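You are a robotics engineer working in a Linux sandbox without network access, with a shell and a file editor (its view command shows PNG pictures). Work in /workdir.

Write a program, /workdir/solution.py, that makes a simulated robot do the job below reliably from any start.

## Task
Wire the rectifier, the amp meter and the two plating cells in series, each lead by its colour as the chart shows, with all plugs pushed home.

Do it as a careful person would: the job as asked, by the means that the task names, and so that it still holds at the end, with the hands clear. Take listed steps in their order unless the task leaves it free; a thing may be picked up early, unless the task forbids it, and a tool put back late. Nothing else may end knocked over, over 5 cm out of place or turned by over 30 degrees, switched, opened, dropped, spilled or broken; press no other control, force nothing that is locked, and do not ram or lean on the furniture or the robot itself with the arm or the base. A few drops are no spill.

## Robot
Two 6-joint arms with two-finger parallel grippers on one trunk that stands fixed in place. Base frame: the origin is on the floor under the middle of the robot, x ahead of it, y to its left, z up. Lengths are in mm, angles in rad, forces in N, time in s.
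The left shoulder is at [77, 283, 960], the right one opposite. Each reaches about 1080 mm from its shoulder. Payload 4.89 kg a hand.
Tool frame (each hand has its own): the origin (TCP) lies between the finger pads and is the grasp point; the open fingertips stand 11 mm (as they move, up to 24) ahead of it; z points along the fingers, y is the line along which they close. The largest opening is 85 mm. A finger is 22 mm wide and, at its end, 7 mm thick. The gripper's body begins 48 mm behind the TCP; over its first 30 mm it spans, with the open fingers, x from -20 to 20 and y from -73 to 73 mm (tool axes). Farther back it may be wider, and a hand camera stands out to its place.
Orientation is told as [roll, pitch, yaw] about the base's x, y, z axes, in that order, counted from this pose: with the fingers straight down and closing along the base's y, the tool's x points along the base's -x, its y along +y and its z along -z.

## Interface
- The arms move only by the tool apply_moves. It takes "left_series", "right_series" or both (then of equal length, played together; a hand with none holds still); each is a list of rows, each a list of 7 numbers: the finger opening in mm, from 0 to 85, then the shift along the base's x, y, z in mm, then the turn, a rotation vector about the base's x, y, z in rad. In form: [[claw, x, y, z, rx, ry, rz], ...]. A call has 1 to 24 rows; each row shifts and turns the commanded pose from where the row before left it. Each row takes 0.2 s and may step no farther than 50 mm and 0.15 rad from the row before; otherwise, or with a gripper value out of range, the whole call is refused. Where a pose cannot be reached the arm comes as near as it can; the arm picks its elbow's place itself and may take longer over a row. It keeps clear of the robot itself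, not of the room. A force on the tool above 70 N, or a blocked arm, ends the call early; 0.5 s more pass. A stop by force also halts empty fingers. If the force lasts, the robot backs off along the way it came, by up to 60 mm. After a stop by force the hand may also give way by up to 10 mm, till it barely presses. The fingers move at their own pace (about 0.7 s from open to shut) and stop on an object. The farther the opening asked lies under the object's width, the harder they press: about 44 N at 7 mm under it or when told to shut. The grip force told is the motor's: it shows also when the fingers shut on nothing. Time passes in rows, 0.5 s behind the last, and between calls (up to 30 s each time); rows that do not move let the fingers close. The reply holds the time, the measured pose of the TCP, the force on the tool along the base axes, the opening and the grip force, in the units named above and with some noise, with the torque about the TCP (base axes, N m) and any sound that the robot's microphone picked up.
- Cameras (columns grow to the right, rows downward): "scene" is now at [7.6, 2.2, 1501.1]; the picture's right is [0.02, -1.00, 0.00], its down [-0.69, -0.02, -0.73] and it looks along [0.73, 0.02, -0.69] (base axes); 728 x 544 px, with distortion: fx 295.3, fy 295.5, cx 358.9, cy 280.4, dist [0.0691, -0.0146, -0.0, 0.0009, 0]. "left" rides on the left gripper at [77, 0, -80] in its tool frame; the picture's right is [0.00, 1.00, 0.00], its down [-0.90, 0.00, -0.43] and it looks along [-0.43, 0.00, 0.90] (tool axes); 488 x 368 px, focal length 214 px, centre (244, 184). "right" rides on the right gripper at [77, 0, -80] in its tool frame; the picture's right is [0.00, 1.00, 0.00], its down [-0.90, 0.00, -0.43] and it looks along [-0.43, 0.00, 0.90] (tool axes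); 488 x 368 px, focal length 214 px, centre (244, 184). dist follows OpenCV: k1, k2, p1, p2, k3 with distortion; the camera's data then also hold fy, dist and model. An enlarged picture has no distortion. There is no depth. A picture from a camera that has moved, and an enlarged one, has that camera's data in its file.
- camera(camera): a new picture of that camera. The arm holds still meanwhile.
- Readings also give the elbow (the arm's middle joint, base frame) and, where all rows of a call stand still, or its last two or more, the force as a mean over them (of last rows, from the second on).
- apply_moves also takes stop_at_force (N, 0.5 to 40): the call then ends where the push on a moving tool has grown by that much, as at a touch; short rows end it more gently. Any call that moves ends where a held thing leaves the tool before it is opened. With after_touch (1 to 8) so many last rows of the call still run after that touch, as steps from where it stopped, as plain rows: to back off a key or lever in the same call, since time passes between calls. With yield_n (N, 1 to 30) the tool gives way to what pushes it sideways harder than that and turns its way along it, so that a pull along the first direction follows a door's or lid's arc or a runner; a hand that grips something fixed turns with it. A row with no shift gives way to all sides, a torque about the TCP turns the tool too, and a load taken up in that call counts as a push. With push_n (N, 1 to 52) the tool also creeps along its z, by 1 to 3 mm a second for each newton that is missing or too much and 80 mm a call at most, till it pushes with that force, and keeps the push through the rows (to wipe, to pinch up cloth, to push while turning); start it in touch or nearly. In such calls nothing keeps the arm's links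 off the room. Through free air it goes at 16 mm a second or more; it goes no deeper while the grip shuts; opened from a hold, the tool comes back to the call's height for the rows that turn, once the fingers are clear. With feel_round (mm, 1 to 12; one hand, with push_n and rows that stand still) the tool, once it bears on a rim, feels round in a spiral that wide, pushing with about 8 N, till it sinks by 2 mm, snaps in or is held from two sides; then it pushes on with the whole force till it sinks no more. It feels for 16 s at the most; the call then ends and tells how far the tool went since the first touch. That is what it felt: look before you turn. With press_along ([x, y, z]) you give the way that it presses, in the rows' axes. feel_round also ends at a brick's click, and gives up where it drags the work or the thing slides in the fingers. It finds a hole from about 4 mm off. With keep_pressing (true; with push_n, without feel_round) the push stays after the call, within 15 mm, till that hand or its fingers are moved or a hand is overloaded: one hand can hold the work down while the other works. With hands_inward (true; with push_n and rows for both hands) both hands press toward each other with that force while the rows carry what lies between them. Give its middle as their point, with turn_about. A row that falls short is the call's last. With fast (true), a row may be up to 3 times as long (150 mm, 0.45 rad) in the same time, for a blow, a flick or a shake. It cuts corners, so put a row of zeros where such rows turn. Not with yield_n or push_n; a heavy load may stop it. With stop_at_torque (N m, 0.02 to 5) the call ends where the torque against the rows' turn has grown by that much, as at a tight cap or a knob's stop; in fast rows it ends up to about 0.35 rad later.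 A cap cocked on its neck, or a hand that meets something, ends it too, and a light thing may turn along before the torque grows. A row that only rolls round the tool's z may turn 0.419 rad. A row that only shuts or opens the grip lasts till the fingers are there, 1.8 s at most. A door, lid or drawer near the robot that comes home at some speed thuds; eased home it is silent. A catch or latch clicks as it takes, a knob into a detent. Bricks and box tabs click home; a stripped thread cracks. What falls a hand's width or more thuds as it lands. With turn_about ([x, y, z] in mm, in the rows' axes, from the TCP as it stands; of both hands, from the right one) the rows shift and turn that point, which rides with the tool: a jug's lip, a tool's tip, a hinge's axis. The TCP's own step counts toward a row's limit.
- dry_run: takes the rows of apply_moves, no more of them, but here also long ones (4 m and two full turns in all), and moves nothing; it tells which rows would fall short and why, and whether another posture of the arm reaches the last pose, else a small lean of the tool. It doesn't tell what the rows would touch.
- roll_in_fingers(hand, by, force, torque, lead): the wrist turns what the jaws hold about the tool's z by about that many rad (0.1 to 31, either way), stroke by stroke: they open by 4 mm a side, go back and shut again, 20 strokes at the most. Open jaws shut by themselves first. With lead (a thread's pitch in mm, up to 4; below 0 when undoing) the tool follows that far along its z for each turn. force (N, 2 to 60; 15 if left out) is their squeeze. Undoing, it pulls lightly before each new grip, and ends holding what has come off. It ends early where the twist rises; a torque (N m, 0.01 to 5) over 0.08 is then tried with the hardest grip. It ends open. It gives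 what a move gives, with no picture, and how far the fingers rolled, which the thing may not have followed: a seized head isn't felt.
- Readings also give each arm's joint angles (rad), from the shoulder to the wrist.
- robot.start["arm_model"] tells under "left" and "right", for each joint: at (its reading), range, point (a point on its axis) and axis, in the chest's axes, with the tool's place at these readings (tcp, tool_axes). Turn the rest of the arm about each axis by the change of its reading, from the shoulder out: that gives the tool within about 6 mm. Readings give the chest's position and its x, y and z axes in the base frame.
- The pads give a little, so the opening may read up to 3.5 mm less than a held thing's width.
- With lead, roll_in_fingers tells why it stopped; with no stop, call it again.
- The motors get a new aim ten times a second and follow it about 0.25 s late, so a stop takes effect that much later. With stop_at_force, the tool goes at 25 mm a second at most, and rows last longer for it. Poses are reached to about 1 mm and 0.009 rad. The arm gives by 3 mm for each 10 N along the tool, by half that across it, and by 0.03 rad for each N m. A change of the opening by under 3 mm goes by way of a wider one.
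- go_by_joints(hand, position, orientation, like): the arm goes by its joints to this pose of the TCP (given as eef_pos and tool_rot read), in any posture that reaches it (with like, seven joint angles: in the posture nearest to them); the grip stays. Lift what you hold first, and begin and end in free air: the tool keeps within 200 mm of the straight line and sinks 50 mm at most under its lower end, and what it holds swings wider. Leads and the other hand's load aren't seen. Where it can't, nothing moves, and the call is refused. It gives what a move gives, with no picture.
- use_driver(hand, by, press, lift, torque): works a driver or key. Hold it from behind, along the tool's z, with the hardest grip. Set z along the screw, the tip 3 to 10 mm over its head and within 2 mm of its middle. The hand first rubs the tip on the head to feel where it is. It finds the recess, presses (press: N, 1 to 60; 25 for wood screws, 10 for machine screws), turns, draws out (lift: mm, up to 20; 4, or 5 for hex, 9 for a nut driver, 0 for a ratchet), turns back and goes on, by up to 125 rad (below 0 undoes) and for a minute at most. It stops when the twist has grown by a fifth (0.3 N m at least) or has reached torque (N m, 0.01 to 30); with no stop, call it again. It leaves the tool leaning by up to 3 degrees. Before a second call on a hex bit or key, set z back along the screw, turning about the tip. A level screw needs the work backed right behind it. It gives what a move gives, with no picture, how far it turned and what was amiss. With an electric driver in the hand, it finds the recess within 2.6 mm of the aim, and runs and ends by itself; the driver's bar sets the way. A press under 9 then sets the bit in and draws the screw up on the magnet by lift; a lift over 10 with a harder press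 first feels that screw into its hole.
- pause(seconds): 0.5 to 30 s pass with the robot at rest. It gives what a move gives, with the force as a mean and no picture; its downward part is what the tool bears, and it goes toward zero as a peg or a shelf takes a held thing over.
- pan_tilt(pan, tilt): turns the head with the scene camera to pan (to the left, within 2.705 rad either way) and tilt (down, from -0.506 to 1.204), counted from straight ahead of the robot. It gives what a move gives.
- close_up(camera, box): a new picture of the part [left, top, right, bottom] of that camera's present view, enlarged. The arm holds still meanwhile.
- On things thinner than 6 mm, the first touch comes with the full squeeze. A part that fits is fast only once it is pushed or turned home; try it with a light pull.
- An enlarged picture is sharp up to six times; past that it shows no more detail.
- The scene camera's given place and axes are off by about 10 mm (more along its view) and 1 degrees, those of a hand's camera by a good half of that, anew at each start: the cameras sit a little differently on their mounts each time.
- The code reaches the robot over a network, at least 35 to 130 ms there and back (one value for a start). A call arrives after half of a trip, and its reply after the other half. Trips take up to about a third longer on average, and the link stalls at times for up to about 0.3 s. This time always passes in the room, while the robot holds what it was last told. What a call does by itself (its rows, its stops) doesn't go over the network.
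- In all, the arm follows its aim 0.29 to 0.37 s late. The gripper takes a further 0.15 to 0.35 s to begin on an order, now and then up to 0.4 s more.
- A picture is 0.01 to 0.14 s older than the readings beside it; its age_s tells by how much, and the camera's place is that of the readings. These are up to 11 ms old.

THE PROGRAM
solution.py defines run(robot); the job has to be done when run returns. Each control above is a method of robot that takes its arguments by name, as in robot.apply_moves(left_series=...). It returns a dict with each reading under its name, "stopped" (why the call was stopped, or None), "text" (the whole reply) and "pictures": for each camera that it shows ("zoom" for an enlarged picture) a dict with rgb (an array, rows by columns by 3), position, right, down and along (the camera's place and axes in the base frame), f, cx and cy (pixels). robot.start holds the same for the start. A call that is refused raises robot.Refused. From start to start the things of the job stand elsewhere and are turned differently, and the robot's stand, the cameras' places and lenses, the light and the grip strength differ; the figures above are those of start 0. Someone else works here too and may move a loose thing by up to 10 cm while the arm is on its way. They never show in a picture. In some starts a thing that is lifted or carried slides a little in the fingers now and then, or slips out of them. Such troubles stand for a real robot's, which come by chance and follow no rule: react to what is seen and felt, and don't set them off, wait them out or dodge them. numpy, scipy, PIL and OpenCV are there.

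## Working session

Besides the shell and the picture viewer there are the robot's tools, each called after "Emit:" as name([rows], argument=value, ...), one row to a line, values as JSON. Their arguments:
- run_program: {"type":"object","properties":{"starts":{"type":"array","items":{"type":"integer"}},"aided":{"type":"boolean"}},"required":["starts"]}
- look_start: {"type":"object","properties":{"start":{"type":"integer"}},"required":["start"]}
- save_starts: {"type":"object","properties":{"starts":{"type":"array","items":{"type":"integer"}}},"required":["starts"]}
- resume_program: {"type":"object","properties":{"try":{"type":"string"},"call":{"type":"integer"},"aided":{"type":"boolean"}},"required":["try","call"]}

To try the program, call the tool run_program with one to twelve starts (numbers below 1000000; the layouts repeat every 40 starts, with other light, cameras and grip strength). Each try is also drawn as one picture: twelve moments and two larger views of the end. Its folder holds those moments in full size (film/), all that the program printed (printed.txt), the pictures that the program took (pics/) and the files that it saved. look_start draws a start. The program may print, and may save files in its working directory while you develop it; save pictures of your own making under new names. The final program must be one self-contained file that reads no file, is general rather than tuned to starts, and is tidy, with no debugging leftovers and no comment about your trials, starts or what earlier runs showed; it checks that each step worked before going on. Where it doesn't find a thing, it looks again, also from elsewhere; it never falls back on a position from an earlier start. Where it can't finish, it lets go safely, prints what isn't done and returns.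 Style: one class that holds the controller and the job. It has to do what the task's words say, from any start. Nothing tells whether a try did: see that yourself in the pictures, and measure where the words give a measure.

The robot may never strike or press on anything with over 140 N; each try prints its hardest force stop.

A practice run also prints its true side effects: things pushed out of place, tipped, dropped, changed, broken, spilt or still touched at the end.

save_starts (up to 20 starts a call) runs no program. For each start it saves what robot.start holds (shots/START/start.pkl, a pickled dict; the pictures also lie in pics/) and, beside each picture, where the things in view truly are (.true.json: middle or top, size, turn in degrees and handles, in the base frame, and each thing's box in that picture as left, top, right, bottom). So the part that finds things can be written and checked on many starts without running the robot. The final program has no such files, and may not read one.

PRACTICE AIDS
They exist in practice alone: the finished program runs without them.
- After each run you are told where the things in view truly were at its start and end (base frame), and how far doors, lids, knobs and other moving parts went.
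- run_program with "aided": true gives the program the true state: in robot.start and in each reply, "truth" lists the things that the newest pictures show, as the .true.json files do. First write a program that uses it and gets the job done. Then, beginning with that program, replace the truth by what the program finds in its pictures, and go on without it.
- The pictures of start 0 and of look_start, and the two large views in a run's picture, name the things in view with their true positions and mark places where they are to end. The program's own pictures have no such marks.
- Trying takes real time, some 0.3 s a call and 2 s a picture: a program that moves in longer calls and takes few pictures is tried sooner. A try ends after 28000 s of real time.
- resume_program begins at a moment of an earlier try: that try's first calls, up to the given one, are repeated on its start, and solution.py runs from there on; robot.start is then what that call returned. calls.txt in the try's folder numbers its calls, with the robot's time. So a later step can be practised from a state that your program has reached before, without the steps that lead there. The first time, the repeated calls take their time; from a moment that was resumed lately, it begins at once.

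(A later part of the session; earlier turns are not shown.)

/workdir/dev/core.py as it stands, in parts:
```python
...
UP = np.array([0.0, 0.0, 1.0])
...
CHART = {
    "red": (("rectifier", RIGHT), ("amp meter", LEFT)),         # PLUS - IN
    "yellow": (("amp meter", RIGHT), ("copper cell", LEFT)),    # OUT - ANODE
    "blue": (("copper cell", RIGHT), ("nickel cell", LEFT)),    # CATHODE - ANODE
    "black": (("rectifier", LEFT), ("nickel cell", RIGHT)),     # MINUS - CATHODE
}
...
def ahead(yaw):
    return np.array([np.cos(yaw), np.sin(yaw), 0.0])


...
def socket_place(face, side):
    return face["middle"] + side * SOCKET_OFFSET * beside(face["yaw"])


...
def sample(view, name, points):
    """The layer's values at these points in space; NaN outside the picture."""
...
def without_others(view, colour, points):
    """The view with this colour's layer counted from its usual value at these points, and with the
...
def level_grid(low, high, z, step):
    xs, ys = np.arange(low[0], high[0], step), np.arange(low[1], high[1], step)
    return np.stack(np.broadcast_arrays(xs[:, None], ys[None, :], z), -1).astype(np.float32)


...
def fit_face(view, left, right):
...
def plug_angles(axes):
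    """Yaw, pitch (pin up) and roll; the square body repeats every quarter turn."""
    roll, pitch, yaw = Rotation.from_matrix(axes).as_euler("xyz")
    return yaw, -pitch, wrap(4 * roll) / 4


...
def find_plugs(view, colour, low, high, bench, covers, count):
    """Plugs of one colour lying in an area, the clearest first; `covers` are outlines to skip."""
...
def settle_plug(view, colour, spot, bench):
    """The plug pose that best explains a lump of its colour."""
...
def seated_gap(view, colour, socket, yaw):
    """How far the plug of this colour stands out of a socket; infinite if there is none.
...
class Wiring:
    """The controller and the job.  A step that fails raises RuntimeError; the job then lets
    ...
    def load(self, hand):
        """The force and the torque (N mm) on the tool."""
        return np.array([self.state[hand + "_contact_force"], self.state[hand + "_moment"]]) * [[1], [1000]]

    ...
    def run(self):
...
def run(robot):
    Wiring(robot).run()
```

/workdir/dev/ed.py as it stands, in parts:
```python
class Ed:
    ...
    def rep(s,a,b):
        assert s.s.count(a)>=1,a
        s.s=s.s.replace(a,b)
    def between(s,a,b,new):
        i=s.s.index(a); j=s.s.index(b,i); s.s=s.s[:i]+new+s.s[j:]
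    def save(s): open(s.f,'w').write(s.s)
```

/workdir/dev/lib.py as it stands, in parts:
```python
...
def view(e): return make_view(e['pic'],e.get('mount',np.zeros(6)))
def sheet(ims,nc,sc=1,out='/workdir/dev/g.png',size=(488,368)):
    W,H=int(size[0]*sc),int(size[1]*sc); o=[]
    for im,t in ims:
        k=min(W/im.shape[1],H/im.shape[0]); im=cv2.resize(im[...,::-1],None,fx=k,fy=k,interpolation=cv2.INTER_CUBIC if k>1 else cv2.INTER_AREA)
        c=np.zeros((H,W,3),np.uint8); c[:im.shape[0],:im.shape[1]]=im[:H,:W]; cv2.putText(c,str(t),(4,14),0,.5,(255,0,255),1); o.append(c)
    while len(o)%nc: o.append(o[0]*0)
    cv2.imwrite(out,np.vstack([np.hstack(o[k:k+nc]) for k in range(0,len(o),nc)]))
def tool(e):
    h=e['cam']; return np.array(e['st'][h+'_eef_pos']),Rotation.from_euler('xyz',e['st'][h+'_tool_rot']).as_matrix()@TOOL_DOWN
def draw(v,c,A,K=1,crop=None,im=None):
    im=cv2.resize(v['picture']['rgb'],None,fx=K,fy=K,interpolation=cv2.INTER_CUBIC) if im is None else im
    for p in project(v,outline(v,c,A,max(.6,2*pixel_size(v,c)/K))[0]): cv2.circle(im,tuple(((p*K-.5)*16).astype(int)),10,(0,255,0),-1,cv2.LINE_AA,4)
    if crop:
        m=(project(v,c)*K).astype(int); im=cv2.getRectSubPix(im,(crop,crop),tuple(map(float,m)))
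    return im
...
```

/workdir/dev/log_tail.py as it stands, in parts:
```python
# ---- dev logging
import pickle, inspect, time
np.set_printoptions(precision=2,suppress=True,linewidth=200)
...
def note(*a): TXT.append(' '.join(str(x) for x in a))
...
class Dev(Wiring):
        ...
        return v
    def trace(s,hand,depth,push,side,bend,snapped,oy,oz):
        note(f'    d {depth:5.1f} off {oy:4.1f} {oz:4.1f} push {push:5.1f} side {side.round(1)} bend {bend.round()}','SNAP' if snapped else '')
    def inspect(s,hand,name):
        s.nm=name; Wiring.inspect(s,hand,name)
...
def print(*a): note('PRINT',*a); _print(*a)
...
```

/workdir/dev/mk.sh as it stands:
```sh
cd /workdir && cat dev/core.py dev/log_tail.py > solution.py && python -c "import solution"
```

```bash
cd /workdir; sed -n 960,1360p dev/core.py
```

```text
        for name in {name for name, _ in self.open_sockets()}:
            self.inspect(self.take_turn(name), name)
        names = sorted(self.faces, key=lambda name: all((name, side) in self.gaps for side in (LEFT, RIGHT)))
        for back, yaw, least in ((110, 0, 0.65), (100, 0.7, 0.55), (100, -0.7, 0.55), (240, 0, 0.55)):
            for name in names:
                if self.lying or len(self.gaps) == len(self.colours):
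                    return
                hand = self.take_turn(name)
                place = self.over_bench(hand, self.faces[name]["middle"] - back * ahead(0), CLEAR_HEIGHT)
                self.travel(hand, place, tool_axes(yaw, 0))
                view = self.look(hand)
                for colour in filter(self.unplugged, CHART):
                    self.note_plugs([plug for plug in self.see_plugs(hand, view, colour, place - 170, place + 170)
                                     if plug["score"] > least])

    def see_box(self, hand, name):
        """Measure a box's face from in front of it."""
        for back, height in ((58, 130), (58, 130), (70, 150), (110, 185)):
            face = self.faces[name]
            place = face["middle"] - back * ahead(face["yaw"]) + (height - SOCKET_HEIGHT) * UP
            if self.holding(hand):
                self.carry(hand, np.append(self.pose(hand)[0][:2], place[2]))
                self.carry(hand, place, tool_axes(face["yaw"], GRASP_TILT))
            else:
                self.travel(hand, place + 45 * UP, tool_axes(face["yaw"], GRASP_TILT))
            seen = self.see_faces(hand, self.look(hand), face["middle"][:2] - 170, face["middle"][:2] + 170)
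            if name in seen:
                self.faces[name] = seen[name]
                if np.linalg.norm(seen[name]["middle"] - face["middle"]) < 25:
                    return seen[name]
        raise RuntimeError("the %s's sockets were not seen" % name)

    def inspect(self, hand, name):
        """See which of a box's sockets hold their plugs, and how far these stand out.
        A plug that should be there but is not seen home is looked at from either side too."""
        face = self.see_box(hand, name)
        middle, yaw = face["middle"], face["yaw"]
        sockets = [(name, side) for side in (LEFT, RIGHT)]
        expected = [socket for socket in sockets if socket in self.gaps or socket in self.pressed]
        gaps = dict.fromkeys(sockets, np.inf)
        for back, left in ((20, 0), (20, 60), (20, -60), (70, 0)):
            place = middle - back * ahead(yaw) + left * beside(yaw)
            self.travel(hand, self.over_bench(hand, place, CLEAR_HEIGHT), tool_axes(yaw, 0.1))
            view = self.look(hand, [middle + x * ahead(yaw) + y * beside(yaw) for x in (-65, 20) for y in (-55, 55)])
            seen = fit_face(view, socket_place(face, LEFT), socket_place(face, RIGHT))
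            seen = seen if seen["quality"] > 0.6 else face
            for socket in sockets:
                gap = seated_gap(view, self.colours[socket], socket_place(seen, socket[1]), seen["yaw"])
                gaps[socket] = min(gaps[socket], gap)
            if all(gaps[socket] <= SEATED_GAP for socket in expected):
                break
        for socket, gap in gaps.items():
            self.gaps.pop(socket, None)
            if gap < np.inf:
                self.gaps[socket] = gap
            if gap > SEATED_GAP:
                self.pressed.discard(socket)

    def see_held(self, hand, name, colour):
        """The held plug's middle and axes in the tool's frame, seen against the bench and the box's middle."""
        face = self.faces[name]
        along, across = ahead(face["yaw"]), beside(face["yaw"])
        self.carry(hand, face["middle"] - 90 * along + 41 * UP)
        place, axes = self.pose(hand)
        view = self.look(hand, [place + axes @ GRASP_REACH + x * along + y * across + x / 3 * UP
                                for x in (-30, 40) for y in (-20, 20)])
        centre, plug, fits = fit_held(view, colour, (place, axes), self.state[hand + "_finger_gap"])
        if fits.mean() < 0.6:
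            raise RuntimeError("the plug was not seen in the fingers")
        return (centre - place) @ axes, axes.T @ plug

    # ------------------------------------------------------------ handling a plug

    def grasp_for(self, camera, socket, plug):
        boxes, seated = self.blocks(camera)
        others = [block for other in self.lying if np.linalg.norm(other["centre"] - plug["centre"]) > 10
                  for block in plug_blocks(other)]
        return plan_grasp(plug, boxes + seated, others, self.tried[socket])

    def hover(self, hand, socket, plug):
        """Bring the open hand over a plug and measure it from there.  Gives the view and the plug."""
        colour = plug["colour"]
        self.rise(hand)
        self.opening[hand] = GRASP_OPENING
        for _ in range(4):
            grasp = self.grasp_for(hand, socket, plug)
            if grasp["room"] < -6:
                self.refuted.append(plug["centre"])
                raise RuntimeError("no room for the hand at the %s plug" % colour)
            self.travel(hand, grasp["place"] + 70 * UP, grasp["axes"])
            view = self.look(hand)
            near = [seen for seen in self.see_plugs(hand, view, colour, plug["centre"] - 70, plug["centre"] + 70)
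                    if seen["score"] > 0.53]
            if not near:
                self.refuted.append(plug["centre"])
                raise RuntimeError("the %s plug is not where it was seen" % colour)
            last, plug = plug, max(near, key=lambda seen: seen["score"]
                                   - np.linalg.norm(seen["centre"] - plug["centre"]) / 150)
            if np.linalg.norm(plug["centre"] - last["centre"]) < 12 and plug["axes"][:, 0] @ last["axes"][:, 0] > 0.8:
                break
        for other in self.lying:
            if np.linalg.norm(other["centre"] - plug["centre"]) < 55:
                seen = settle_plug(view, other["colour"], other["centre"], self.bench[hand])
                other.update(seen if seen["score"] > 0.7 else {})
        return view, plug

    def see_closer(self, hand, view, plug):
        """Check from lower down that a plug seen in `view` is still there, and measure its height."""
        views, guess = [view, self.look(hand)], (plug["colour"], plug["centre"], plug["axes"])
        expect = lying_on(self.bench[hand], 2)
        if fit_plug(views[1:], *guess, expect, (3, 2, 1.2))[2].mean() < 0.25:
            raise RuntimeError("the %s plug has moved" % plug["colour"])
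        centre, axes, fits = fit_plug(views, *guess, expect, (3, 2, 1.2))
        raised = centre[2] > plug["centre"][2] + 1.5
        return dict(plug, centre=centre, axes=axes) if fits.mean() > 0.7 and raised else plug

    def reach_in(self, hand, socket, plug, grasp):
        """Bring the open fingers down to just over a grasp.  Near a hanging lead they come shut and
        from the side, so that it does not get between them.  Gives the way back out."""
        hanging, aside = self.hanging(self.colours[socket]), np.zeros(3)
        self.among_leads.add(hand)
        if overhang(hanging, grasp["place"], plug) < -8:
            self.opening[hand] = grasp["opening"]
            heights = [25 * UP]
        else:
            aside = way_out(grasp, plug, hanging, sum(self.blocks(hand), []), self.place_of(socket) - grasp["place"])
            self.grip(hand, 0)
            heights = [aside + 65 * UP, aside + 14 * UP, 14 * UP]
        if not all(self.move(hand, grasp["place"] + height, grasp["axes"], CARRY_GUARD) for height in heights):
            raise RuntimeError("the fingers met something over the plug")
        if self.opening[hand] == 0:
            self.grip(hand, grasp["opening"])
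        return aside

    def pick(self, hand, socket, plug):
        """Take a plug from the bench; False if the grasp only serves to lay it elsewhere."""
        self.lying = [other for other in self.lying if other is not plug]
        view, plug = self.hover(hand, socket, plug)
        grasp = self.grasp_for(hand, socket, plug)
        try:
            aside = self.reach_in(hand, socket, plug, grasp)
            plug = self.see_closer(hand, view, plug)
            grasp = self.grasp_for(hand, socket, plug)
        finally:
            self.tried[socket][grasp["way"]] += 1
        self.opening[hand] = grasp["opening"]
        self.move(hand, grasp["place"] + 14 * UP, grasp["axes"], 8)
        self.move(hand, grasp["place"], guard=6)
        if self.state["stopped"] or self.load(hand)[0, 2] > 2.5:
            if self.pose(hand)[0][2] > grasp["place"][2] + 6:
                raise RuntimeError("a finger came down on something beside the plug")
            self.play(hand, [self.row(hand, (0.8 + 0.4 * max(self.load(hand)[0, 2], 0)) * UP), self.row(hand)])
        self.grip(hand, 0)
        if not grasp["width"] < self.state[hand + "_finger_gap"] < PLUG_DIAGONAL + 0.6:
            raise RuntimeError("the fingers did not close on the plug alone")
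        place, axes = self.pose(hand)
        self.lay_at = place + aside, axes
        if aside.any():
            self.carry(hand, place + aside + 3 * UP)
        self.carry(hand, place + aside + 40 * UP)
        self.tried[socket].clear()
        if not grasp["fit"]:
            self.lay_at = self.better_place(socket, plug, place, axes)
        return grasp["fit"]

    def better_place(self, socket, plug, place, axes):
        """The tool's pose that lays a plug, gripped at `place` and `axes`, in the clear before its socket."""
        yaw = self.faces[socket[0]]["yaw"]
        things = self.hanging(plug["colour"]) + [other["centre"] for other in self.lying]
        spot = min((self.place_of(socket) - back * ahead(yaw) + left * beside(yaw)
                    for back in (110, 90, 135, 160) for left in (0, -15, 15, -30, 30)),
                   key=lambda spot: nearness(things, spot))
        heading = tool_angles(axes)[0]
        turn = turned(UP * np.clip(wrap(yaw - plug_angles(plug["axes"])[0]),
                                   -WIDEST_YAW - heading, WIDEST_YAW - heading))
        return np.append(spot[:2], plug["centre"][2]) + turn @ (place - plug["centre"]), turn @ axes

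    def lay_down(self, hand, place, axes):
        """Set the held plug on the bench and let go of it."""
        here = self.pose(hand)[0]
        height = max(here[2], place[2] + 60)
        self.move(hand, np.append(here[:2], height), guard=CARRY_GUARD)
        self.move(hand, np.append(place[:2], height), axes, CARRY_GUARD)
        self.move(hand, np.append(self.pose(hand)[0][:2], place[2] + 1), guard=4)

    def let_go(self, hand):
        if self.holding(hand) and self.lay_at:
            self.lay_down(hand, *self.lay_at)
        self.lay_at = None
        if self.holding(hand):
            self.grip(hand, max(GRASP_OPENING, self.state[hand + "_finger_gap"] + 10))
        self.rise(hand)

    def push_home(self, hand, socket, aim, tip):
        """Push the held plug in at `aim`, giving way to what bends it, until it is home.
        `tip` is the pin's end in the tool's frame.  False if the pin met the face."""
        self.call("pause", seconds=0.5)
        rest, start = self.load(hand), self.pose(hand)[0]
        along = axis = ahead(self.faces[socket[0]]["yaw"])
        since_snap, push, shift, turn = 0, 0.0, np.zeros(3), np.zeros(3)
        for _ in range(60):
            step = (2.5 if push < 3 else 1.5) * along
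            self.play(hand, [self.row(hand, step + shift, turn), self.row(hand), self.row(hand)])
            since_snap += since_snap > 0 or "snap" in self.state["text"]
            place, axes = self.pose(hand)
            force, torque = self.load(hand) - rest
            along = turned(turn) @ along
            off, pin = place + axes @ tip - aim, axes @ tip - 8 * along
            push, depth = -force @ along, off @ axis
            sideways, bending = force + push * along, torque - np.cross(pin, force)
            self.trace(hand, depth, push, sideways, bending, since_snap, off @ np.cross(UP, axis), off[2])
            missed = push > 6 and depth < 6
            if (missed or since_snap > 2 or push > (HOME_PUSH if since_snap else HARDEST_PUSH)
                    or not self.holding(hand, 8) or np.linalg.norm(place - start) > 65):
                break
            bending -= along * (bending @ along)
            turn = np.clip(beyond_play(bending, 40) / 8000, -0.03, 0.03) * (depth > 5)
            shift = np.clip(beyond_play(sideways, 1.0) / 8, -1, 1) - np.cross(turn, pin)
            if depth < -2 and push < 2:
                shift = np.clip(depth * axis - off, -1.5, 1.5)
        if since_snap:
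            self.pressed.add(socket)
        self.ease_off(hand, rest)
        return not missed

    def ease_off(self, hand, rest):
        """Take the strain out of the arm, so that nothing jumps when the fingers open."""
        for _ in range(6):
            force = self.load(hand)[0] - rest[0]
            if np.linalg.norm(force) < 2.5:
                return
            self.play(hand, [self.row(hand, np.clip(force / 6, -4, 4)), self.row(hand), self.row(hand)])

    def insert(self, hand, socket):
        """Put the held plug into its socket."""
        name, side = socket
        for left, up in ((0, 0), (0, 2), (0, -2), (2, 0), (-2, 0)):
            face = self.see_box(hand, name)
            centre, plug = self.see_held(hand, name, self.colours[socket])
            yaw, pitch, _ = plug_angles(tool_axes(0, GRASP_TILT) @ plug)
            if abs(pitch) > 0.25 or centre[0] > 7:
                raise RuntimeError("the plug sits askew in the fingers")
            axes = tool_axes(face["yaw"] - yaw, GRASP_TILT - pitch)
            tip = centre + PLUG_TIP * plug[:, 0]
            aim = socket_place(face, side) + left * beside(face["yaw"]) + up * UP
            before = aim - 7 * ahead(face["yaw"]) - axes @ tip
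            self.carry(hand, before - 8 * ahead(face["yaw"]), axes)
            self.carry(hand, before, axes)
            if self.push_home(hand, socket, aim, tip):
                self.lay_at = None
                return
            self.carry(hand, before - 12 * ahead(face["yaw"]), axes)
        raise RuntimeError("the pin did not find the socket")

    def press_in(self, hand, socket):
        """Grip a plug that stands out of its socket and push it home."""
        plug, face = self.seated_plug(socket), self.faces[socket[0]]
        axes = tool_axes(face["yaw"], GRASP_TILT)
        place = plug["centre"] - 5 * ahead(face["yaw"]) - 3 * UP - axes @ GRASP_REACH
        self.rise(hand)
        self.opening[hand] = GRASP_OPENING
        self.travel(hand, place + 25 * UP, axes)
        self.among_leads.add(hand)
        if not self.move(hand, place, guard=5):
            raise RuntimeError("the fingers did not get round the plug")
        self.grip(hand, 0)
        if not self.holding(hand, 8):
            raise RuntimeError("the fingers did not close on the plug")
        tip = (plug["centre"] + PLUG_TIP * ahead(face["yaw"]) - place) @ axes
        if self.push_home(hand, socket, socket_place(face, socket[1]), tip):
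            self.pressed.add(socket)

    # ------------------------------------------------------------ the whole job

    def open_sockets(self):
        return [socket for socket in self.colours if not (socket in self.gaps and socket in self.pressed)]

    def place_of(self, socket):
        return socket_place(self.faces[socket[0]], socket[1])

    def pairs(self, colour):
        """Which of a lead's lying plugs goes to which of its empty sockets."""
        sockets = sorted(self.unplugged(colour), key=lambda socket: self.place_of(socket)[1])
        plugs = sorted((plug for plug in self.lying if plug["colour"] == colour),
                       key=lambda plug: plug["centre"][1])
        if len(plugs) == len(sockets):
            return list(zip(sockets, plugs))
        return [(min(sockets, key=lambda socket: abs(self.place_of(socket)[1] - plug["centre"][1])), plug)
                for plug in plugs]

    def awkwardness(self, socket, plug):
        """How ill it suits to take this plug next.  A begun short lead is finished first, no lead should
        come to hang over a plug that has yet to be picked up, and a free end needs room to swing out."""
        colour, place = plug["colour"], self.place_of(socket)
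        other = next(end for end in CHART[colour] if end != socket)
        across = self.place_of(other) - place
        short = np.linalg.norm(across) < 200
        others = [lying["centre"] for lying in self.lying if lying["colour"] != colour]
        course = np.vstack([self.course(end) for end in ((socket, other) if short else (socket,))])
        cost = (self.grasp_for("scene", socket, plug)["cost"] + 12 * self.failures[socket]
                + np.linalg.norm(place - plug["centre"]) / 50)
        if short and other in self.gaps:
            return cost - 40
        cost += 20 * sum(nearness(course, centre) for centre in others)
        for free in self.lying:
            if short and free["colour"] == colour and free is not plug:
                toward = np.sign(across[1])
                aside = toward * (free["centre"][1] - place[1])
                swung = np.array([free["centre"][0] + 15, place[1] + toward * np.clip(65 + aside / 2, 70, 160), 0])
                cost += (20 * (aside < 30) + 12 * nearness(self.hanging(colour), swung)
                         + 8 * nearness(others, swung) + 6 * (place[0] - swung[0] < 60))
        return cost + 3 * (not short)

    def next_plug(self):
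        """The socket to serve next and the lying plug for it."""
        return min((pair for colour in CHART for pair in self.pairs(colour)),
                   key=lambda pair: self.awkwardness(*pair))

    def take_turn(self, name):
        """The hand that serves this box, with the other one out of its way."""
        hand = self.hands[name]
        self.park("left" if hand == "right" else "right")
        return hand

    def serve(self, socket, plug):
        """Get a plug home in this socket: the given one, or the one that stands out of it."""
        hand = self.take_turn(socket[0])
        try:
            if plug is None:
                self.press_in(hand, socket)
            elif self.pick(hand, socket, plug):
                self.insert(hand, socket)
        except RuntimeError as trouble:
            print("%s lead at the %s: %s" % (self.colours[socket], socket[0], trouble))
        self.let_go(hand)
        self.inspect(hand, socket[0])
        self.failures[socket] += socket in self.open_sockets()

    def go_on(self):
        """Do the next piece of work."""
        standing_out = [socket for socket in self.open_sockets() if socket in self.gaps]
        if standing_out:
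            self.serve(min(standing_out, key=self.failures.__getitem__), None)
            return
        self.survey()
        if not self.lying:
            self.search()
        if self.lying:
            self.serve(*self.next_plug())
        elif len(self.gaps) < len(self.colours):
            self.misses += 1

    def wire(self):
        """Do the job; True once all plugs have been felt and seen to be home."""
        for hand in PARK:
            self.park(hand)
        self.find_boxes()
        for hand in PARK:
            self.calibrate_hand(hand)
            self.park(hand)
        self.calibrate_head()
        for _ in range(30):
            try:
                if self.open_sockets():
                    self.go_on()
                if not self.open_sockets():
                    for name in self.hands:
                        self.inspect(self.take_turn(name), name)
                    if not self.open_sockets():
                        return True
            except RuntimeError as trouble:
                print(trouble)
            if self.misses > 2:
                raise RuntimeError("a plug is nowhere to be seen")
        return False

    def run(self):
        done = False
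        try:
            done = self.wire()
        except (RuntimeError, self.robot.Refused) as trouble:
            print("Stopped:", trouble)
        for hand in PARK:
            try:
                self.let_go(hand)
                self.park(hand)
            except (RuntimeError, self.robot.Refused) as trouble:
                print("Not done: the %s hand is not clear (%s)." % (hand, trouble))
        for name, side in self.open_sockets():
            print("Not done: the %s plug is not home in the %s." % (self.colours[name, side], name))
        if done:
            print("All plugs are home.")
        elif not self.open_sockets():
            print("Not done: the plugs could not all be checked at the end.")


def run(robot):
    Wiring(robot).run()
```

```bash
cd /workdir; cat dev/lib.py dev/chk.py dev/e_find.py dev/e_seat.py dev/ed.py dev/show.py; nproc
```

```text
import pickle,cv2,numpy as np,sys,glob
sys.path.insert(0,'/workdir/dev')
from core import *
np.set_printoptions(precision=2,suppress=True,linewidth=200)
def load(run):
    log=pickle.load(open(run+'/log.pkl','rb'))
    for e in log:
        if 'png' in e['pic']: e['pic']['rgb']=cv2.imdecode(e['pic'].pop('png'),1)
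    return log
def view(e): return make_view(e['pic'],e.get('mount',np.zeros(6)))
def sheet(ims,nc,sc=1,out='/workdir/dev/g.png',size=(488,368)):
    W,H=int(size[0]*sc),int(size[1]*sc); o=[]
    for im,t in ims:
        k=min(W/im.shape[1],H/im.shape[0]); im=cv2.resize(im[...,::-1],None,fx=k,fy=k,interpolation=cv2.INTER_CUBIC if k>1 else cv2.INTER_AREA)
        c=np.zeros((H,W,3),np.uint8); c[:im.shape[0],:im.shape[1]]=im[:H,:W]; cv2.putText(c,str(t),(4,14),0,.5,(255,0,255),1); o.append(c)
    while len(o)%nc: o.append(o[0]*0)
    cv2.imwrite(out,np.vstack([np.hstack(o[k:k+nc]) for k in range(0,len(o),nc)]))
def tool(e):
    h=e['cam']; return np.array(e['st'][h+'_eef_pos']),Rotation.from_euler('xyz',e['st'][h+'_tool_rot']).as_matrix()@TOOL_DOWN
def draw(v,c,A,K=1,crop=None,im=None):
    im=cv2.resize(v['picture']['rgb'],None,fx=K,fy=K,interpolation=cv2.INTER_CUBIC) if im is None else im
    for p in project(v,outline(v,c,A,max(.6,2*pixel_size(v,c)/K))[0]): cv2.circle(im,tuple(((p*K-.5)*16).astype(int)),10,(0,255,0),-1,cv2.LINE_AA,4)
    if crop:
        m=(project(v,c)*K).astype(int); im=cv2.getRectSubPix(im,(crop,crop),tuple(map(float,m)))
    return im
def tplug(e,col,near,yaw=None):
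    ts=[t for t in e['st']['truth'] if t['name']==col+' plug']
    if not ts: return None
    t=min(ts,key=lambda t:np.linalg.norm(np.array(t['centre'])-near)); A=plug_axes(np.radians(t['yaw']+90) if yaw is None else yaw,np.radians(t['tilt']-90))
    return np.array(t['centre'])-2.5*A[:,0],A
import sys,re,glob
# summary of traces
for run in sys.argv[1:]:
    L=open(run+'/trace.txt').read().split('\n'); offs=[]; got=False; n=0; mx=0; miss=0; held=0
    for l in L:
        if l.startswith('serve'): n+=1
        if l.startswith('  held'): got=False; held+=1
        m=re.match(r'    d +(\S+) off +(\S+) +(\S+) push +(\S+)',l)
        if m:
            d,y,z,p=map(float,m.groups()); mx=max(mx,p)
            if d>8 and not got: got=True; offs.append(f'{y:.1f},{z:.1f}')
    print(run.split('/')[-1],'serves',n,'held',held,'maxpush',mx,'offs',' '.join(offs))
    for l in L:
        if l.startswith(('PRINT','  UNDER','  REACH','  STOP')) and 'All plugs' not in l or ('heard' in l and 'snap' not in l): print('     ',l[:170])
from lib import *
import importlib,time,os
from multiprocessing import Pool
M=importlib.import_module(sys.argv[1])
cv2.setNumThreads(1)
def one(run):
    log=load(run); out=[]; last=None; t0=time.process_time(); n=0
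    for i,e in enumerate(log):
        if e['tag']=='hover': e['tag']='pick'
        if e['tag'] not in('survey','pick','search') or 'truth' not in e['st']: continue
        T=[t for t in e['st']['truth'] if t['name'].endswith(' plug') and t['name'].split()[0] in CHART]
        key=(e['tag'],e['pic']['f'],str([t['centre'] for t in T]))
        if key==last or ('013_start7' in run and 66<i<100) or (i>60 and 'start12' in run and i%6): continue
        last=key
        v=M.make_view(e['pic'],e['mount']); b=e['bench'][e['cam']]
        cov=[M.block_outline(v,(lambda m,a,h:(m,a,h+(2,12,0)))(*M.box_block(k,f,b))) for k,f in e['faces'].items()]
        for s,g in e['gaps'].items():
            f=e['faces'][s[0]]; cov+=[M.block_outline(v,bl) for bl in M.plug_blocks(dict(centre=socket_place(f,s[1])-15.3*ahead(f['yaw']),axes=plug_axes(f['yaw'])))]
        if e['cam']!='scene': cov+=[M.block_outline(v,bl) for bl in M.finger_blocks(*tool(e),e['st'][e['cam']+'_finger_gap'])]
        m=np.array([f['middle'][:2] for f in e['faces'].values()])
        for col in CHART:
            if all(s in e['gaps'] for s in CHART[col]) or (e['tag']=='pick' and col!=e['colour']): continue
            ts=[t for t in T if t['name']==col+' plug' and t['centre'][2]<760]
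            if e['tag']=='pick':
                p=tool(e)[0]; lo,hi=p-70,p+70
                if not ts: continue
            elif e['tag']=='search': p=tool(e)[0]; lo,hi=p-170,p+170
            else: lo,hi=m.min(0)-(330,220),m.max(0)+(60,220)
            P=M.find_plugs(v,col,lo,hi,b,cov,8); n+=1; used=set()
            for t in ts:
                c=np.array(t['centre']); 
                near=[k for k,q in enumerate(P) if np.linalg.norm(q['centre']+2.5*q['axes'][:,0]-c)<(9 if e['cam']=='scene' else 4)]
                used|=set(near[:1])
                if e['tag']=='pick' and np.linalg.norm((c-p)[:2])>40 or e['tag']=='search' and np.abs((c-p)[:2]).max()>160: continue
                if near:
                    q=P[near[0]]; dy=np.degrees(wrap(plug_angles(q['axes'])[0]-np.radians(t['yaw']+90)))
                    out.append(('true',e['tag'],col,q['score'],run[-11:],i,round(dy)))
                else: out.append(('true',e['tag'],col,0,run[-11:],i,0))
            g=[q for k,q in enumerate(P) if k not in used]
            out.append(('ghost',e['tag'],col,g[0]['score'] if g else 0,run[-11:],i,g[0]['centre'][:2].round().tolist() if g else 0))
    return out,(time.process_time()-t0)/max(n,1)
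runs=sorted(sum((glob.glob(a) for a in sys.argv[2:]),[]))
R=Pool(os.cpu_count()).map(one,runs,1); out=sum((r[0] for r in R),[]); print('s per search',np.mean([r[1] for r in R]))
for tag in('survey','pick','search'):
    for kind in('true','ghost'):
        o=sorted([x for x in out if x[0]==kind and x[1]==tag],key=lambda x:x[3],reverse=kind=='ghost')
        if o: print(tag,kind,len(o),'pct',np.percentile([x[3] for x in o],[2,10,50,90,98]),[(x[2][:3],round(x[3],2),x[4].replace('start',''),x[5],x[6]) for x in o[:12]])
print('turned',[(x[2][:3],round(x[3],2),x[4].replace('start',''),x[5],x[6]) for x in out if x[0]=='true' and abs(x[6])>12][:20])
from lib import *
import core
cols={s:c for c,ss in CHART.items() for s in ss}
for s in (1,3,6,10):
    log=load(f'../runs/010_start{s}'); out=[]
    for i,e in enumerate(log):
        if e['tag']=='inspect' and log[i-2]['tag']=='see_box':
            v=view(e); f=e['faces'][e['name']]; g=fit_face(v,socket_place(f,1),socket_place(f,-1)); o=f"q{g['quality']:.2f} d{np.linalg.norm(g['middle']-f['middle']):.1f}"
            for side in (1,-1):
                c=cols[e['name'],side]; gap=seated_gap(v,c,socket_place(g,side),g['yaw']); o+=f" {c[:3]} {core.SC[-1]:.2f}"+('' if gap is None else f' [{gap:.1f}]')
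            out.append(o)
    print(s,' | '.join(out))
class Ed:
    def __init__(s,f='/workdir/dev/core.py'): s.f=f; s.s=open(f).read()
    def rep(s,a,b):
        assert s.s.count(a)>=1,a
        s.s=s.s.replace(a,b)
    def between(s,a,b,new):
        i=s.s.index(a); j=s.s.index(b,i); s.s=s.s[:i]+new+s.s[j:]
    def save(s): open(s.f,'w').write(s.s)
from lib import *
run=sys.argv[1]; nc=int(sys.argv[2]); sc=float(sys.argv[3]); tags=sys.argv[4].split(','); a,b=(map(int,sys.argv[5].split(':')) if len(sys.argv)>5 else (0,999))
log=load(run)
sheet([(e['pic']['rgb'],f"{i} {e['tag']}") for i,e in enumerate(log) if e['tag'].split(' ')[0] in tags or str(i) in tags or tags==['all']][a:b],nc,sc)
2
```

```bash
cd /workdir/dev; cat > e_seat2.py <<'E'
from lib import *
import core, core_v2, os
from multiprocessing import Pool
cv2.setNumThreads(1)
cols={s:c for c,ss in CHART.items() for s in ss}
def one(run):
    log=load(run); out=[]
    for i,e in enumerate(log):
        if e['tag']=='inspect' and 'truth' in e['st']:
            v=view(e); f=e['faces'][e['name']]; g=fit_face(v,socket_place(f,1),socket_place(f,-1)); g=g if g['quality']>.6 else f
            for side in (1,-1):
                c=cols[e['name'],side]; s=socket_place(g,side)
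                T=[t for t in e['st']['truth'] if t['name']==c+' plug' and np.linalg.norm(np.array(t['centre'])-s)<30]
                td=None if not T else float((s-np.array(T[0]['centre']))@ahead(g['yaw']))
                out.append((run[-11:],i,e['name'],c,td,core.seated_gap(v,c,s,g['yaw']),core_v2.seated_gap(v,c,s,g['yaw'])))
    return out
runs=sorted(sum((glob.glob(a) for a in sys.argv[1:]),[]))
out=sum(Pool(2).map(one,runs,1),[])
pickle.dump(out,open('/tmp/seat.pkl','wb'))
P=[o for o in out if o[4] is not None]; N=[o for o in out if o[4] is None]
print(len(P),len(N))
for k in (5,6):
    g=np.array([o[k] for o in P]); print('pct',np.percentile(g[g<99],[0,2,10,50,90,98,100]),'inf',(g>99).sum(),'>2',((g>2)&(g<99)).sum(),'false',[(o[:4],round(o[k],1)) for o in N if o[k]<99])
for o in P:
    if o[5]>1.3 or o[6]>1.3 or o[5]<-1.5: print(o[:4],np.array(o[4:]))
E
time python e_seat2.py '../runs/012*' '../runs/013*' '../runs/015*'
```

```text
398 140
pct [-3.09 -0.88 -0.28  0.08  0.46  0.8   1.02] inf 0 >2 0 false []
pct [-2.27 -0.59 -0.29  0.08  0.45  0.82  1.02] inf 3 >2 0 false []
('/012_start1', 40, 'amp meter', 'yellow') [12.7  -2.17 -2.18]
('013_start10', 33, 'amp meter', 'yellow') [13.78 -2.25 -2.27]
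('013_start11', 19, 'amp meter', 'yellow') [11.38 -2.04 -1.99]
('/013_start7', 112, 'nickel cell', 'black') [12.32 -1.55   inf]
('/013_start7', 115, 'nickel cell', 'black') [12.28 -2.81   inf]
('/013_start7', 119, 'nickel cell', 'black') [12.3  -3.09   inf]
real	0m23.643s
user	0m42.962s
sys	0m1.789s
```

```bash
cd /workdir/dev; cat > x.py <<'E'
from lib import *
import core, core_v2
ims=[]
for run,i,col in (('013_start8',52,'yellow'),('015_start43',67,'blue')):
    log=load('../runs/'+run); e=log[i]; v=view(e); p=tool(e)[0]; b=e['bench'][e['cam']]
    T=[t for t in e['st']['truth'] if t['name']==col+' plug']; print([(t['centre'],t['yaw'],t['tilt']) for t in T],p)
    for M in (core,core_v2):
        P=M.find_plugs(v,col,p-70,p+70,b,[],8); print([(q['centre'].round(1),np.degrees(plug_angles(q['axes'])).round(),round(q['score'],2)) for q in P])
        q=P[0]; ims.append((draw(v,q['centre'],q['axes'],5,368),run))
    w=without_others(v,col,level_grid(p-70,p+70,b+6,1.5)); L=w['layers'][col]; im=np.dstack([np.clip(L*150+30,0,255).astype(np.uint8)]*3)
    ims.append((draw(v,q['centre'],q['axes'],5,368,cv2.resize(im,None,fx=5,fy=5)),'layer'))
sheet(ims,3,1,size=(368,368))
E
python x.py
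```

```text
[([614.0, 170.0, 748.0], -10.0, 90), ([773.0, 19.0, 785.0], -90.0, 89)] [614.2 160.4 839.4]
[(array([611.1, 158.5, 747.3]), array([82., -0.,  4.]), 0.65)]
[(array([612.5, 167.5, 747.3]), array([79.,  0.,  3.]), 0.88)]
[([669.0, -103.0, 751.0], -13.0, 76), ([769.0, -299.0, 785.0], -99.0, 91)] [ 669.7 -113.5  838.7]
[(array([ 669. , -104.6,  746.5]), array([ 66.,  -0., -24.]), 0.76)]
[(array([ 669.1, -103.6,  746.6]), array([ 64.,  -1., -31.]), 0.81)]
```

View /workdir/dev/g.png

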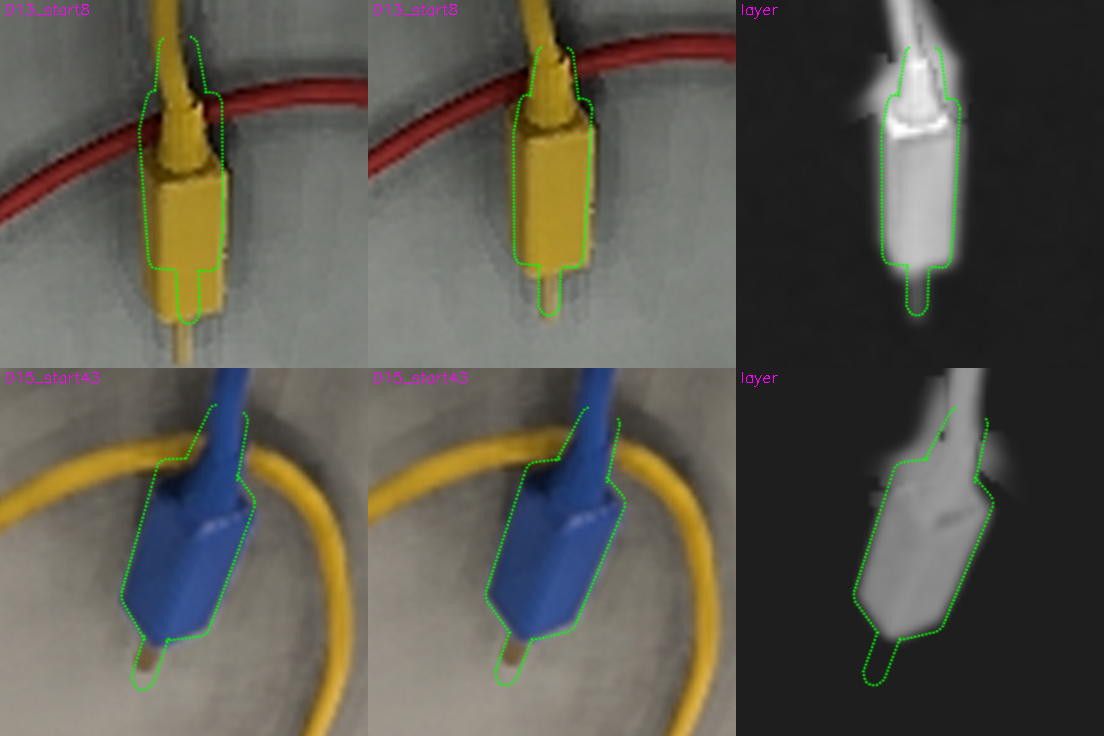

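```bash
cd /workdir/dev; cat > x.py <<'E'
from ed import Ed
e=Ed()
e.rep('''    view = without_others(view, colour, grid)
    flat = np.fmax(sample(view, colour, grid), 0)
''','''    painted = without_others(view, colour, grid)
    flat = np.fmax(sample(painted, colour, grid), 0)
''')
e.rep('''        plug = settle_plug(view, colour, spot, bench)
        if plug["score"] > 0.4:
''','''        plug = settle_plug(painted, colour, spot, bench)
        if 0.4 < plug["score"] < 0.85:
            plug = max(plug, settle_plug(view, colour, spot, bench), key=lambda fit: fit["score"])
        if plug["score"] > 0.4:
''')
e.save()
E
python x.py; time python e_find.py core '../runs/012*' '../runs/013*' '../runs/015*'
```

```text
s per search 0.5395822826420257
survey true 794 pct [0.   0.82 0.88 0.92 0.93] [('bla', 0, '/013_7', 64, 0), ('bla', 0, '/013_7', 66, 0), ('bla', 0, '015_47', 28, 0), ('bla', 0, '015_47', 36, 0), ('bla', 0, '015_47', 44, 0), ('bla', 0, '015_47', 52, 0), ('bla', 0, '015_47', 60, 0), ('bla', 0, '015_47', 68, 0), ('bla', 0, '015_47', 80, 0), ('bla', 0, '015_47', 89, 0), ('bla', 0, '015_47', 101, 0), ('bla', 0, '015_58', 35, 0)]
survey ghost 468 pct [0.   0.   0.43 0.64 0.72] [('bla', 0.77, '015_58', 64, [729.0, -67.0]), ('bla', 0.73, '015_58', 78, [549.0, -269.0]), ('bla', 0.73, '015_58', 35, [549.0, -269.0]), ('bla', 0.73, '015_58', 70, [549.0, -269.0]), ('bla', 0.73, '015_58', 43, [549.0, -269.0]), ('bla', 0.72, '015_58', 77, [549.0, -269.0]), ('bla', 0.72, '015_58', 51, [549.0, -270.0]), ('bla', 0.72, '015_58', 42, [549.0, -269.0]), ('bla', 0.72, '015_58', 59, [549.0, -270.0]), ('bla', 0.72, '015_58', 63, [549.0, -269.0]), ('bla', 0.72, '015_58', 27, [549.0, -269.0]), ('bla', 0.72, '015_58', 83, [549.0, -269.0])]
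pick true 169 pct [0.71 0.81 0.91 0.94 0.96] [('blu', 0, '015_43', 67, 0), ('bla', 0.67, '013_12', 66, 0), ('bla', 0.69, '015_47', 109, -1), ('bla', 0.7, '/013_7', 102, 0), ('bla', 0.73, '015_47', 97, 0), ('bla', 0.74, '013_12', 126, 1), ('bla', 0.76, '015_41', 14, 0), ('bla', 0.76, '/012_0', 56, 0), ('bla', 0.76, '015_47', 85, 0), ('bla', 0.76, '/012_4', 44, 0), ('bla', 0.76, '/012_4', 65, 0), ('bla', 0.77, '/012_4', 72, 1)]
pick ghost 172 pct [0.   0.   0.   0.   0.49] [('blu', 0.79, '015_43', 67, [669.0, -104.0]), ('yel', 0.63, '015_58', 28, [734.0, 14.0]), ('bla', 0.53, '/013_7', 102, [751.0, -128.0]), ('bla', 0.51, '/012_1', 56, [787.0, -461.0]), ('bla', 0.48, '015_58', 60, [545.0, -266.0]), ('bla', 0.47, '015_41', 69, [778.0, -463.0]), ('yel', 0.45, '013_12', 45, [652.0, -51.0]), ('bla', 0.43, '/012_0', 56, [881.0, 245.0]), ('bla', 0.42, '015_52', 14, [720.0, 209.0]), ('bla', 0.41, '/012_0', 63, [783.0, -363.0]), ('bla', 0.41, '/012_4', 44, [725.0, 319.0]), ('bla', 0.41, '/012_4', 72, [724.0, 320.0])]
search true 5 pct [0.58 0.59 0.62 0.78 0.86] [('bla', 0.58, '015_47', 104, 4), ('bla', 0.6, '015_47', 83, -6), ('bla', 0.62, '015_47', 71, -6), ('bla', 0.62, '015_47', 92, 4), ('bla', 0.89, '015_58', 86, 0)]
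search ghost 5 pct [0.   0.   0.   0.33 0.5 ] [('bla', 0.55, '015_58', 86, [756.0, -243.0]), ('bla', 0, '015_47', 71, 0), ('bla', 0, '015_47', 83, 0), ('bla', 0, '015_47', 92, 0), ('bla', 0, '015_47', 104, 0)]
turned [('bla', 0.9, '/012_6', 48, -18), ('bla', 0.83, '/012_6', 55, 90), ('bla', 0.89, '/012_6', 55, -21), ('bla', 0.92, '/012_6', 56, -21), ('bla', 0.82, '/012_6', 62, 90), ('bla', 0.81, '/012_6', 63, 90), ('bla', 0.9, '013_10', 48, 18), ('bla', 0.83, '013_10', 55, -13)]
real	3m25.922s
user	6m9.759s
sys	0m2.471s
```

```bash
cd /workdir/dev; cat > x.py <<'E'
from ed import Ed
e=Ed()
e.rep('''            self.trace(hand, depth, push, sideways, bending, since_snap, off @ np.cross(UP, axis), off[2])
''','')
e.save()
e=Ed('/workdir/dev/log_tail.py')
e.between("    def trace(s,","    def inspect(s,",'''    def trace(s):
        fr=sys._getframe(2); L=fr.f_locals
        if fr.f_code.co_name=='push_home' and 'depth' in L:
            off=L['off']; note(f"    d {L['depth']:5.1f} off {off@np.cross(UP,L['axis']):4.1f} {off[2]:4.1f} push {L['push']:5.1f} side {L['sideways'].round(1)} bend {L['bending'].round()}",'SNAP' if L['since_snap'] else '')
    def play(s,*a,**k):
        s.trace(); return Wiring.play(s,*a,**k)
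    def ease_off(s,*a):
        s.trace(); return Wiring.ease_off(s,*a)
''')
e.rep("import pickle, inspect, time","import pickle, inspect, time, sys")
e.save()
E
python x.py; sh mk.sh
```

```text
(no output)
```

Emit:
run_program(starts=[13,14,15,16,87,92], aided=true)

```text
start 13: the program ran to its end; ended at 774 s after 457 calls; force stops 0; side effects: none; picture: runs/017_start13/film.png
truly, at the start (base frame, mm): red lead middle [658.0, 154.0, 743.0]; red plug middle [757.0, 171.0, 746.0], turned -108.0 degrees; red plug middle [727.0, 80.0, 746.0], turned -108.0 degrees; yellow lead middle [585.0, -27.0, 743.0]; yellow plug middle [674.0, 23.0, 746.0], turned -89.0 degrees; yellow plug middle [676.0, -73.0, 746.0], turned -89.0 degrees; blue lead middle [588.0, -177.0, 743.0]; blue plug middle [675.0, -127.0, 746.0], turned -88.0 degrees; blue plug middle [679.0, -222.0, 746.0], turned -88.0 degrees; black lead middle [544.0, 29.0, 691.0]; black plug middle [679.0, 318.0, 748.0], turned -76.0 degrees; black plug middle [677.0, -268.0, 748.0], turned -108.0 degrees; nickel cell middle [873.0, -273.0, 801.0], turned -87.0 degrees; copper cell middle [885.0, -113.0, 801.0], turned -90.0 degrees; rectifier middle [859.0, 205.0, 799.0], turned -92.0 degrees
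truly, at the end (base frame, mm): red lead middle [713.0, 126.0, 774.0]; red plug middle [797.0, 176.0, 785.0], turned -92.0 degrees; red plug middle [806.0, 73.0, 785.0], turned -95.0 degrees; yellow lead middle [724.0, -40.0, 772.0]; yellow plug middle [800.0, 9.0, 785.0], turned -95.0 degrees; yellow plug middle [823.0, -81.0, 785.0], turned -90.0 degrees; blue lead middle [730.0, -194.0, 774.0]; blue plug middle [823.0, -145.0, 785.0], turned -90.0 degrees; blue plug middle [812.0, -245.0, 785.0], turned -86.0 degrees; black lead middle [651.0, -48.0, 753.0]; black plug middle [799.0, 240.0, 785.0], turned -92.0 degrees; black plug middle [816.0, -309.0, 785.0], turned -86.0 degrees; nickel cell middle [876.0, -273.0, 801.0], turned -86.0 degrees
All plugs are home.

start 14: the program ran to its end; ended at 745 s after 454 calls; force stops 0; side effects: none; picture: runs/017_start14/film.png
truly, at the start (base frame, mm): red lead middle [684.0, 248.0, 744.0]; red plug middle [774.0, 275.0, 746.0], turned -103.0 degrees; red plug middle [771.0, 190.0, 746.0], turned -100.0 degrees; yellow lead middle [689.0, 23.0, 743.0]; yellow plug middle [780.0, 67.0, 746.0], turned -93.0 degrees; yellow plug middle [776.0, -29.0, 746.0], turned -93.0 degrees; blue lead middle [656.0, -151.0, 744.0]; blue plug middle [718.0, -73.0, 746.0], turned -66.0 degrees; blue plug middle [758.0, -159.0, 746.0], turned -68.0 degrees; black lead middle [655.0, 23.0, 743.0]; black plug middle [813.0, 318.0, 746.0], turned -94.0 degrees; black plug middle [795.0, -283.0, 746.0], turned -93.0 degrees
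truly, at the end (base frame, mm): red lead middle [778.0, 179.0, 764.0]; red plug middle [859.0, 235.0, 785.0], turned -92.0 degrees; red plug middle [864.0, 126.0, 785.0], turned -85.0 degrees; yellow lead middle [777.0, 15.0, 773.0]; yellow plug middle [870.0, 63.0, 785.0], turned -85.0 degrees; yellow plug middle [862.0, -25.0, 785.0], turned -86.0 degrees; blue lead middle [782.0, -137.0, 764.0]; blue plug middle [866.0, -89.0, 785.0], turned -87.0 degrees; blue plug middle [868.0, -190.0, 785.0], turned -93.0 degrees; black lead middle [759.0, 15.0, 753.0]; black plug middle [862.0, 299.0, 785.0], turned -93.0 degrees; black plug middle [865.0, -253.0, 785.0], turned -94.0 degrees
All plugs are home.

start 15: the program ran to its end; ended at 772 s after 449 calls; force stops 0; side effects: none; picture: runs/017_start15/film.png
truly, at the start (base frame, mm): red lead middle [648.0, 118.0, 743.0]; red plug middle [734.0, 172.0, 746.0], turned -86.0 degrees; red plug middle [740.0, 78.0, 746.0], turned -86.0 degrees; yellow lead middle [569.0, -4.0, 743.0]; yellow plug middle [670.0, 3.0, 746.0], turned -115.0 degrees; yellow plug middle [630.0, -85.0, 746.0], turned -115.0 degrees; blue lead middle [560.0, -236.0, 746.0]; blue plug middle [640.0, -173.0, 746.0], turned -80.0 degrees; blue plug middle [656.0, -268.0, 746.0], turned -79.0 degrees; black lead middle [554.0, -86.0, 731.0]; black plug middle [621.0, 240.0, 746.0], turned -77.0 degrees; black plug middle [762.0, -343.0, 746.0], turned -76.0 degrees; rectifier middle [885.0, 165.0, 799.0], turned -90.0 degrees
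truly, at the end (base frame, mm): red lead middle [735.0, 79.0, 774.0]; red plug middle [823.0, 133.0, 785.0], turned -90.0 degrees; red plug middle [823.0, 26.0, 785.0], turned -90.0 degrees; yellow lead middle [735.0, -85.0, 774.0]; yellow plug middle [823.0, -38.0, 785.0], turned -91.0 degrees; yellow plug middle [823.0, -131.0, 785.0], turned -90.0 degrees; blue lead middle [730.0, -252.0, 774.0]; blue plug middle [823.0, -195.0, 785.0], turned -90.0 degrees; blue plug middle [809.0, -306.0, 785.0], turned -81.0 degrees; black lead middle [658.0, -99.0, 752.0]; black plug middle [823.0, 197.0, 785.0], turned -90.0 degrees; black plug middle [819.0, -369.0, 785.0], turned -81.0 degrees; nickel cell middle [876.0, -328.0, 801.0], turned -81.0 degrees
All plugs are home.

start 16: the program ran to its end; ended at 750 s after 449 calls; force stops 0; side effects: none; picture: runs/017_start16/film.png
truly, at the start (base frame, mm): red lead middle [728.0, 226.0, 743.0]; red plug middle [822.0, 263.0, 746.0], turned -97.0 degrees; red plug middle [811.0, 169.0, 746.0], turned -97.0 degrees; yellow lead middle [658.0, 35.0, 743.0]; yellow plug middle [709.0, 124.0, 746.0], turned -58.0 degrees; yellow plug middle [760.0, 42.0, 746.0], turned -58.0 degrees; blue lead middle [666.0, -127.0, 743.0]; blue plug middle [714.0, -39.0, 746.0], turned -56.0 degrees; blue plug middle [767.0, -117.0, 746.0], turned -56.0 degrees; black lead middle [583.0, 95.0, 675.0]; black plug middle [673.0, 404.0, 748.0], turned -64.0 degrees; black plug middle [739.0, -172.0, 748.0], turned -99.0 degrees; rectifier middle [933.0, 311.0, 799.0], turned -92.0 degrees
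truly, at the end (base frame, mm): red lead middle [784.0, 225.0, 774.0]; red plug middle [869.0, 281.0, 785.0], turned -92.0 degrees; red plug middle [873.0, 167.0, 785.0], turned -90.0 degrees; yellow lead middle [784.0, 61.0, 773.0]; yellow plug middle [872.0, 104.0, 785.0], turned -91.0 degrees; yellow plug middle [873.0, 17.0, 785.0], turned -90.0 degrees; blue lead middle [785.0, -97.0, 773.0]; blue plug middle [873.0, -46.0, 785.0], turned -91.0 degrees; blue plug middle [873.0, -148.0, 785.0], turned -90.0 degrees; black lead middle [704.0, 55.0, 755.0]; black plug middle [871.0, 345.0, 785.0], turned -92.0 degrees; black plug middle [873.0, -212.0, 785.0], turned -162.0 degrees
All plugs are home.

start 87: the program ran to its end; ended at 712 s after 421 calls; force stops 0; side effects: none; picture: runs/017_start87/film.png
truly, at the start (base frame, mm): red lead middle [673.0, 214.0, 743.0]; red plug middle [731.0, 298.0, 746.0], turned -63.0 degrees; red plug middle [774.0, 213.0, 746.0], turned -63.0 degrees; yellow lead middle [710.0, 29.0, 743.0]; yellow plug middle [796.0, 83.0, 746.0], turned -86.0 degrees; yellow plug middle [802.0, -13.0, 746.0], turned -86.0 degrees; blue lead middle [715.0, -127.0, 744.0]; blue plug middle [798.0, -70.0, 746.0], turned -83.0 degrees; blue plug middle [809.0, -165.0, 746.0], turned -83.0 degrees; black lead middle [638.0, 172.0, 742.0]; black plug middle [791.0, 469.0, 746.0], turned -91.0 degrees; black plug middle [777.0, -131.0, 746.0], turned -91.0 degrees
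truly, at the end (base frame, mm): red lead middle [775.0, 231.0, 774.0]; red plug middle [872.0, 279.0, 785.0], turned -88.0 degrees; red plug middle [853.0, 176.0, 785.0], turned -90.0 degrees; yellow lead middle [775.0, 60.0, 773.0]; yellow plug middle [853.0, 112.0, 785.0], turned -91.0 degrees; yellow plug middle [873.0, 19.0, 785.0], turned -90.0 degrees; blue lead middle [786.0, -93.0, 766.0]; blue plug middle [873.0, -45.0, 785.0], turned -91.0 degrees; blue plug middle [871.0, -140.0, 785.0], turned -88.0 degrees; black lead middle [731.0, 97.0, 754.0]; black plug middle [870.0, 344.0, 785.0], turned -89.0 degrees; black plug middle [872.0, -204.0, 785.0], turned -89.0 degrees
All plugs are home.

start 92: the program ran to its end; ended at 748 s after 448 calls; force stops 0; side effects: none; picture: runs/017_start92/film.png
truly, at the start (base frame, mm): red lead middle [681.0, 47.0, 743.0]; red plug middle [739.0, 130.0, 746.0], turned -63.0 degrees; red plug middle [782.0, 46.0, 746.0], turned -63.0 degrees; yellow lead middle [617.0, -126.0, 746.0]; yellow plug middle [673.0, -41.0, 746.0], turned -61.0 degrees; yellow plug middle [718.0, -125.0, 746.0], turned -62.0 degrees; blue lead middle [716.0, -237.0, 743.0]; blue plug middle [817.0, -237.0, 746.0], turned -118.0 degrees; blue plug middle [773.0, -321.0, 746.0], turned -118.0 degrees; black lead middle [628.0, -99.0, 742.0]; black plug middle [750.0, 212.0, 746.0], turned -85.0 degrees; black plug middle [798.0, -386.0, 746.0], turned -85.0 degrees
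truly, at the end (base frame, mm): red lead middle [763.0, 27.0, 774.0]; red plug middle [852.0, 87.0, 785.0], turned -85.0 degrees; red plug middle [849.0, -22.0, 785.0], turned -83.0 degrees; yellow lead middle [773.0, -144.0, 774.0]; yellow plug middle [856.0, -85.0, 785.0], turned -84.0 degrees; yellow plug middle [865.0, -186.0, 785.0], turned -85.0 degrees; blue lead middle [783.0, -301.0, 774.0]; blue plug middle [870.0, -250.0, 785.0], turned -85.0 degrees; blue plug middle [873.0, -348.0, 785.0], turned -90.0 degrees; black lead middle [697.0, -125.0, 752.0]; black plug middle [846.0, 151.0, 785.0], turned -86.0 degrees; black plug middle [873.0, -412.0, 785.0], turned -90.0 degrees
All plugs are home.
```

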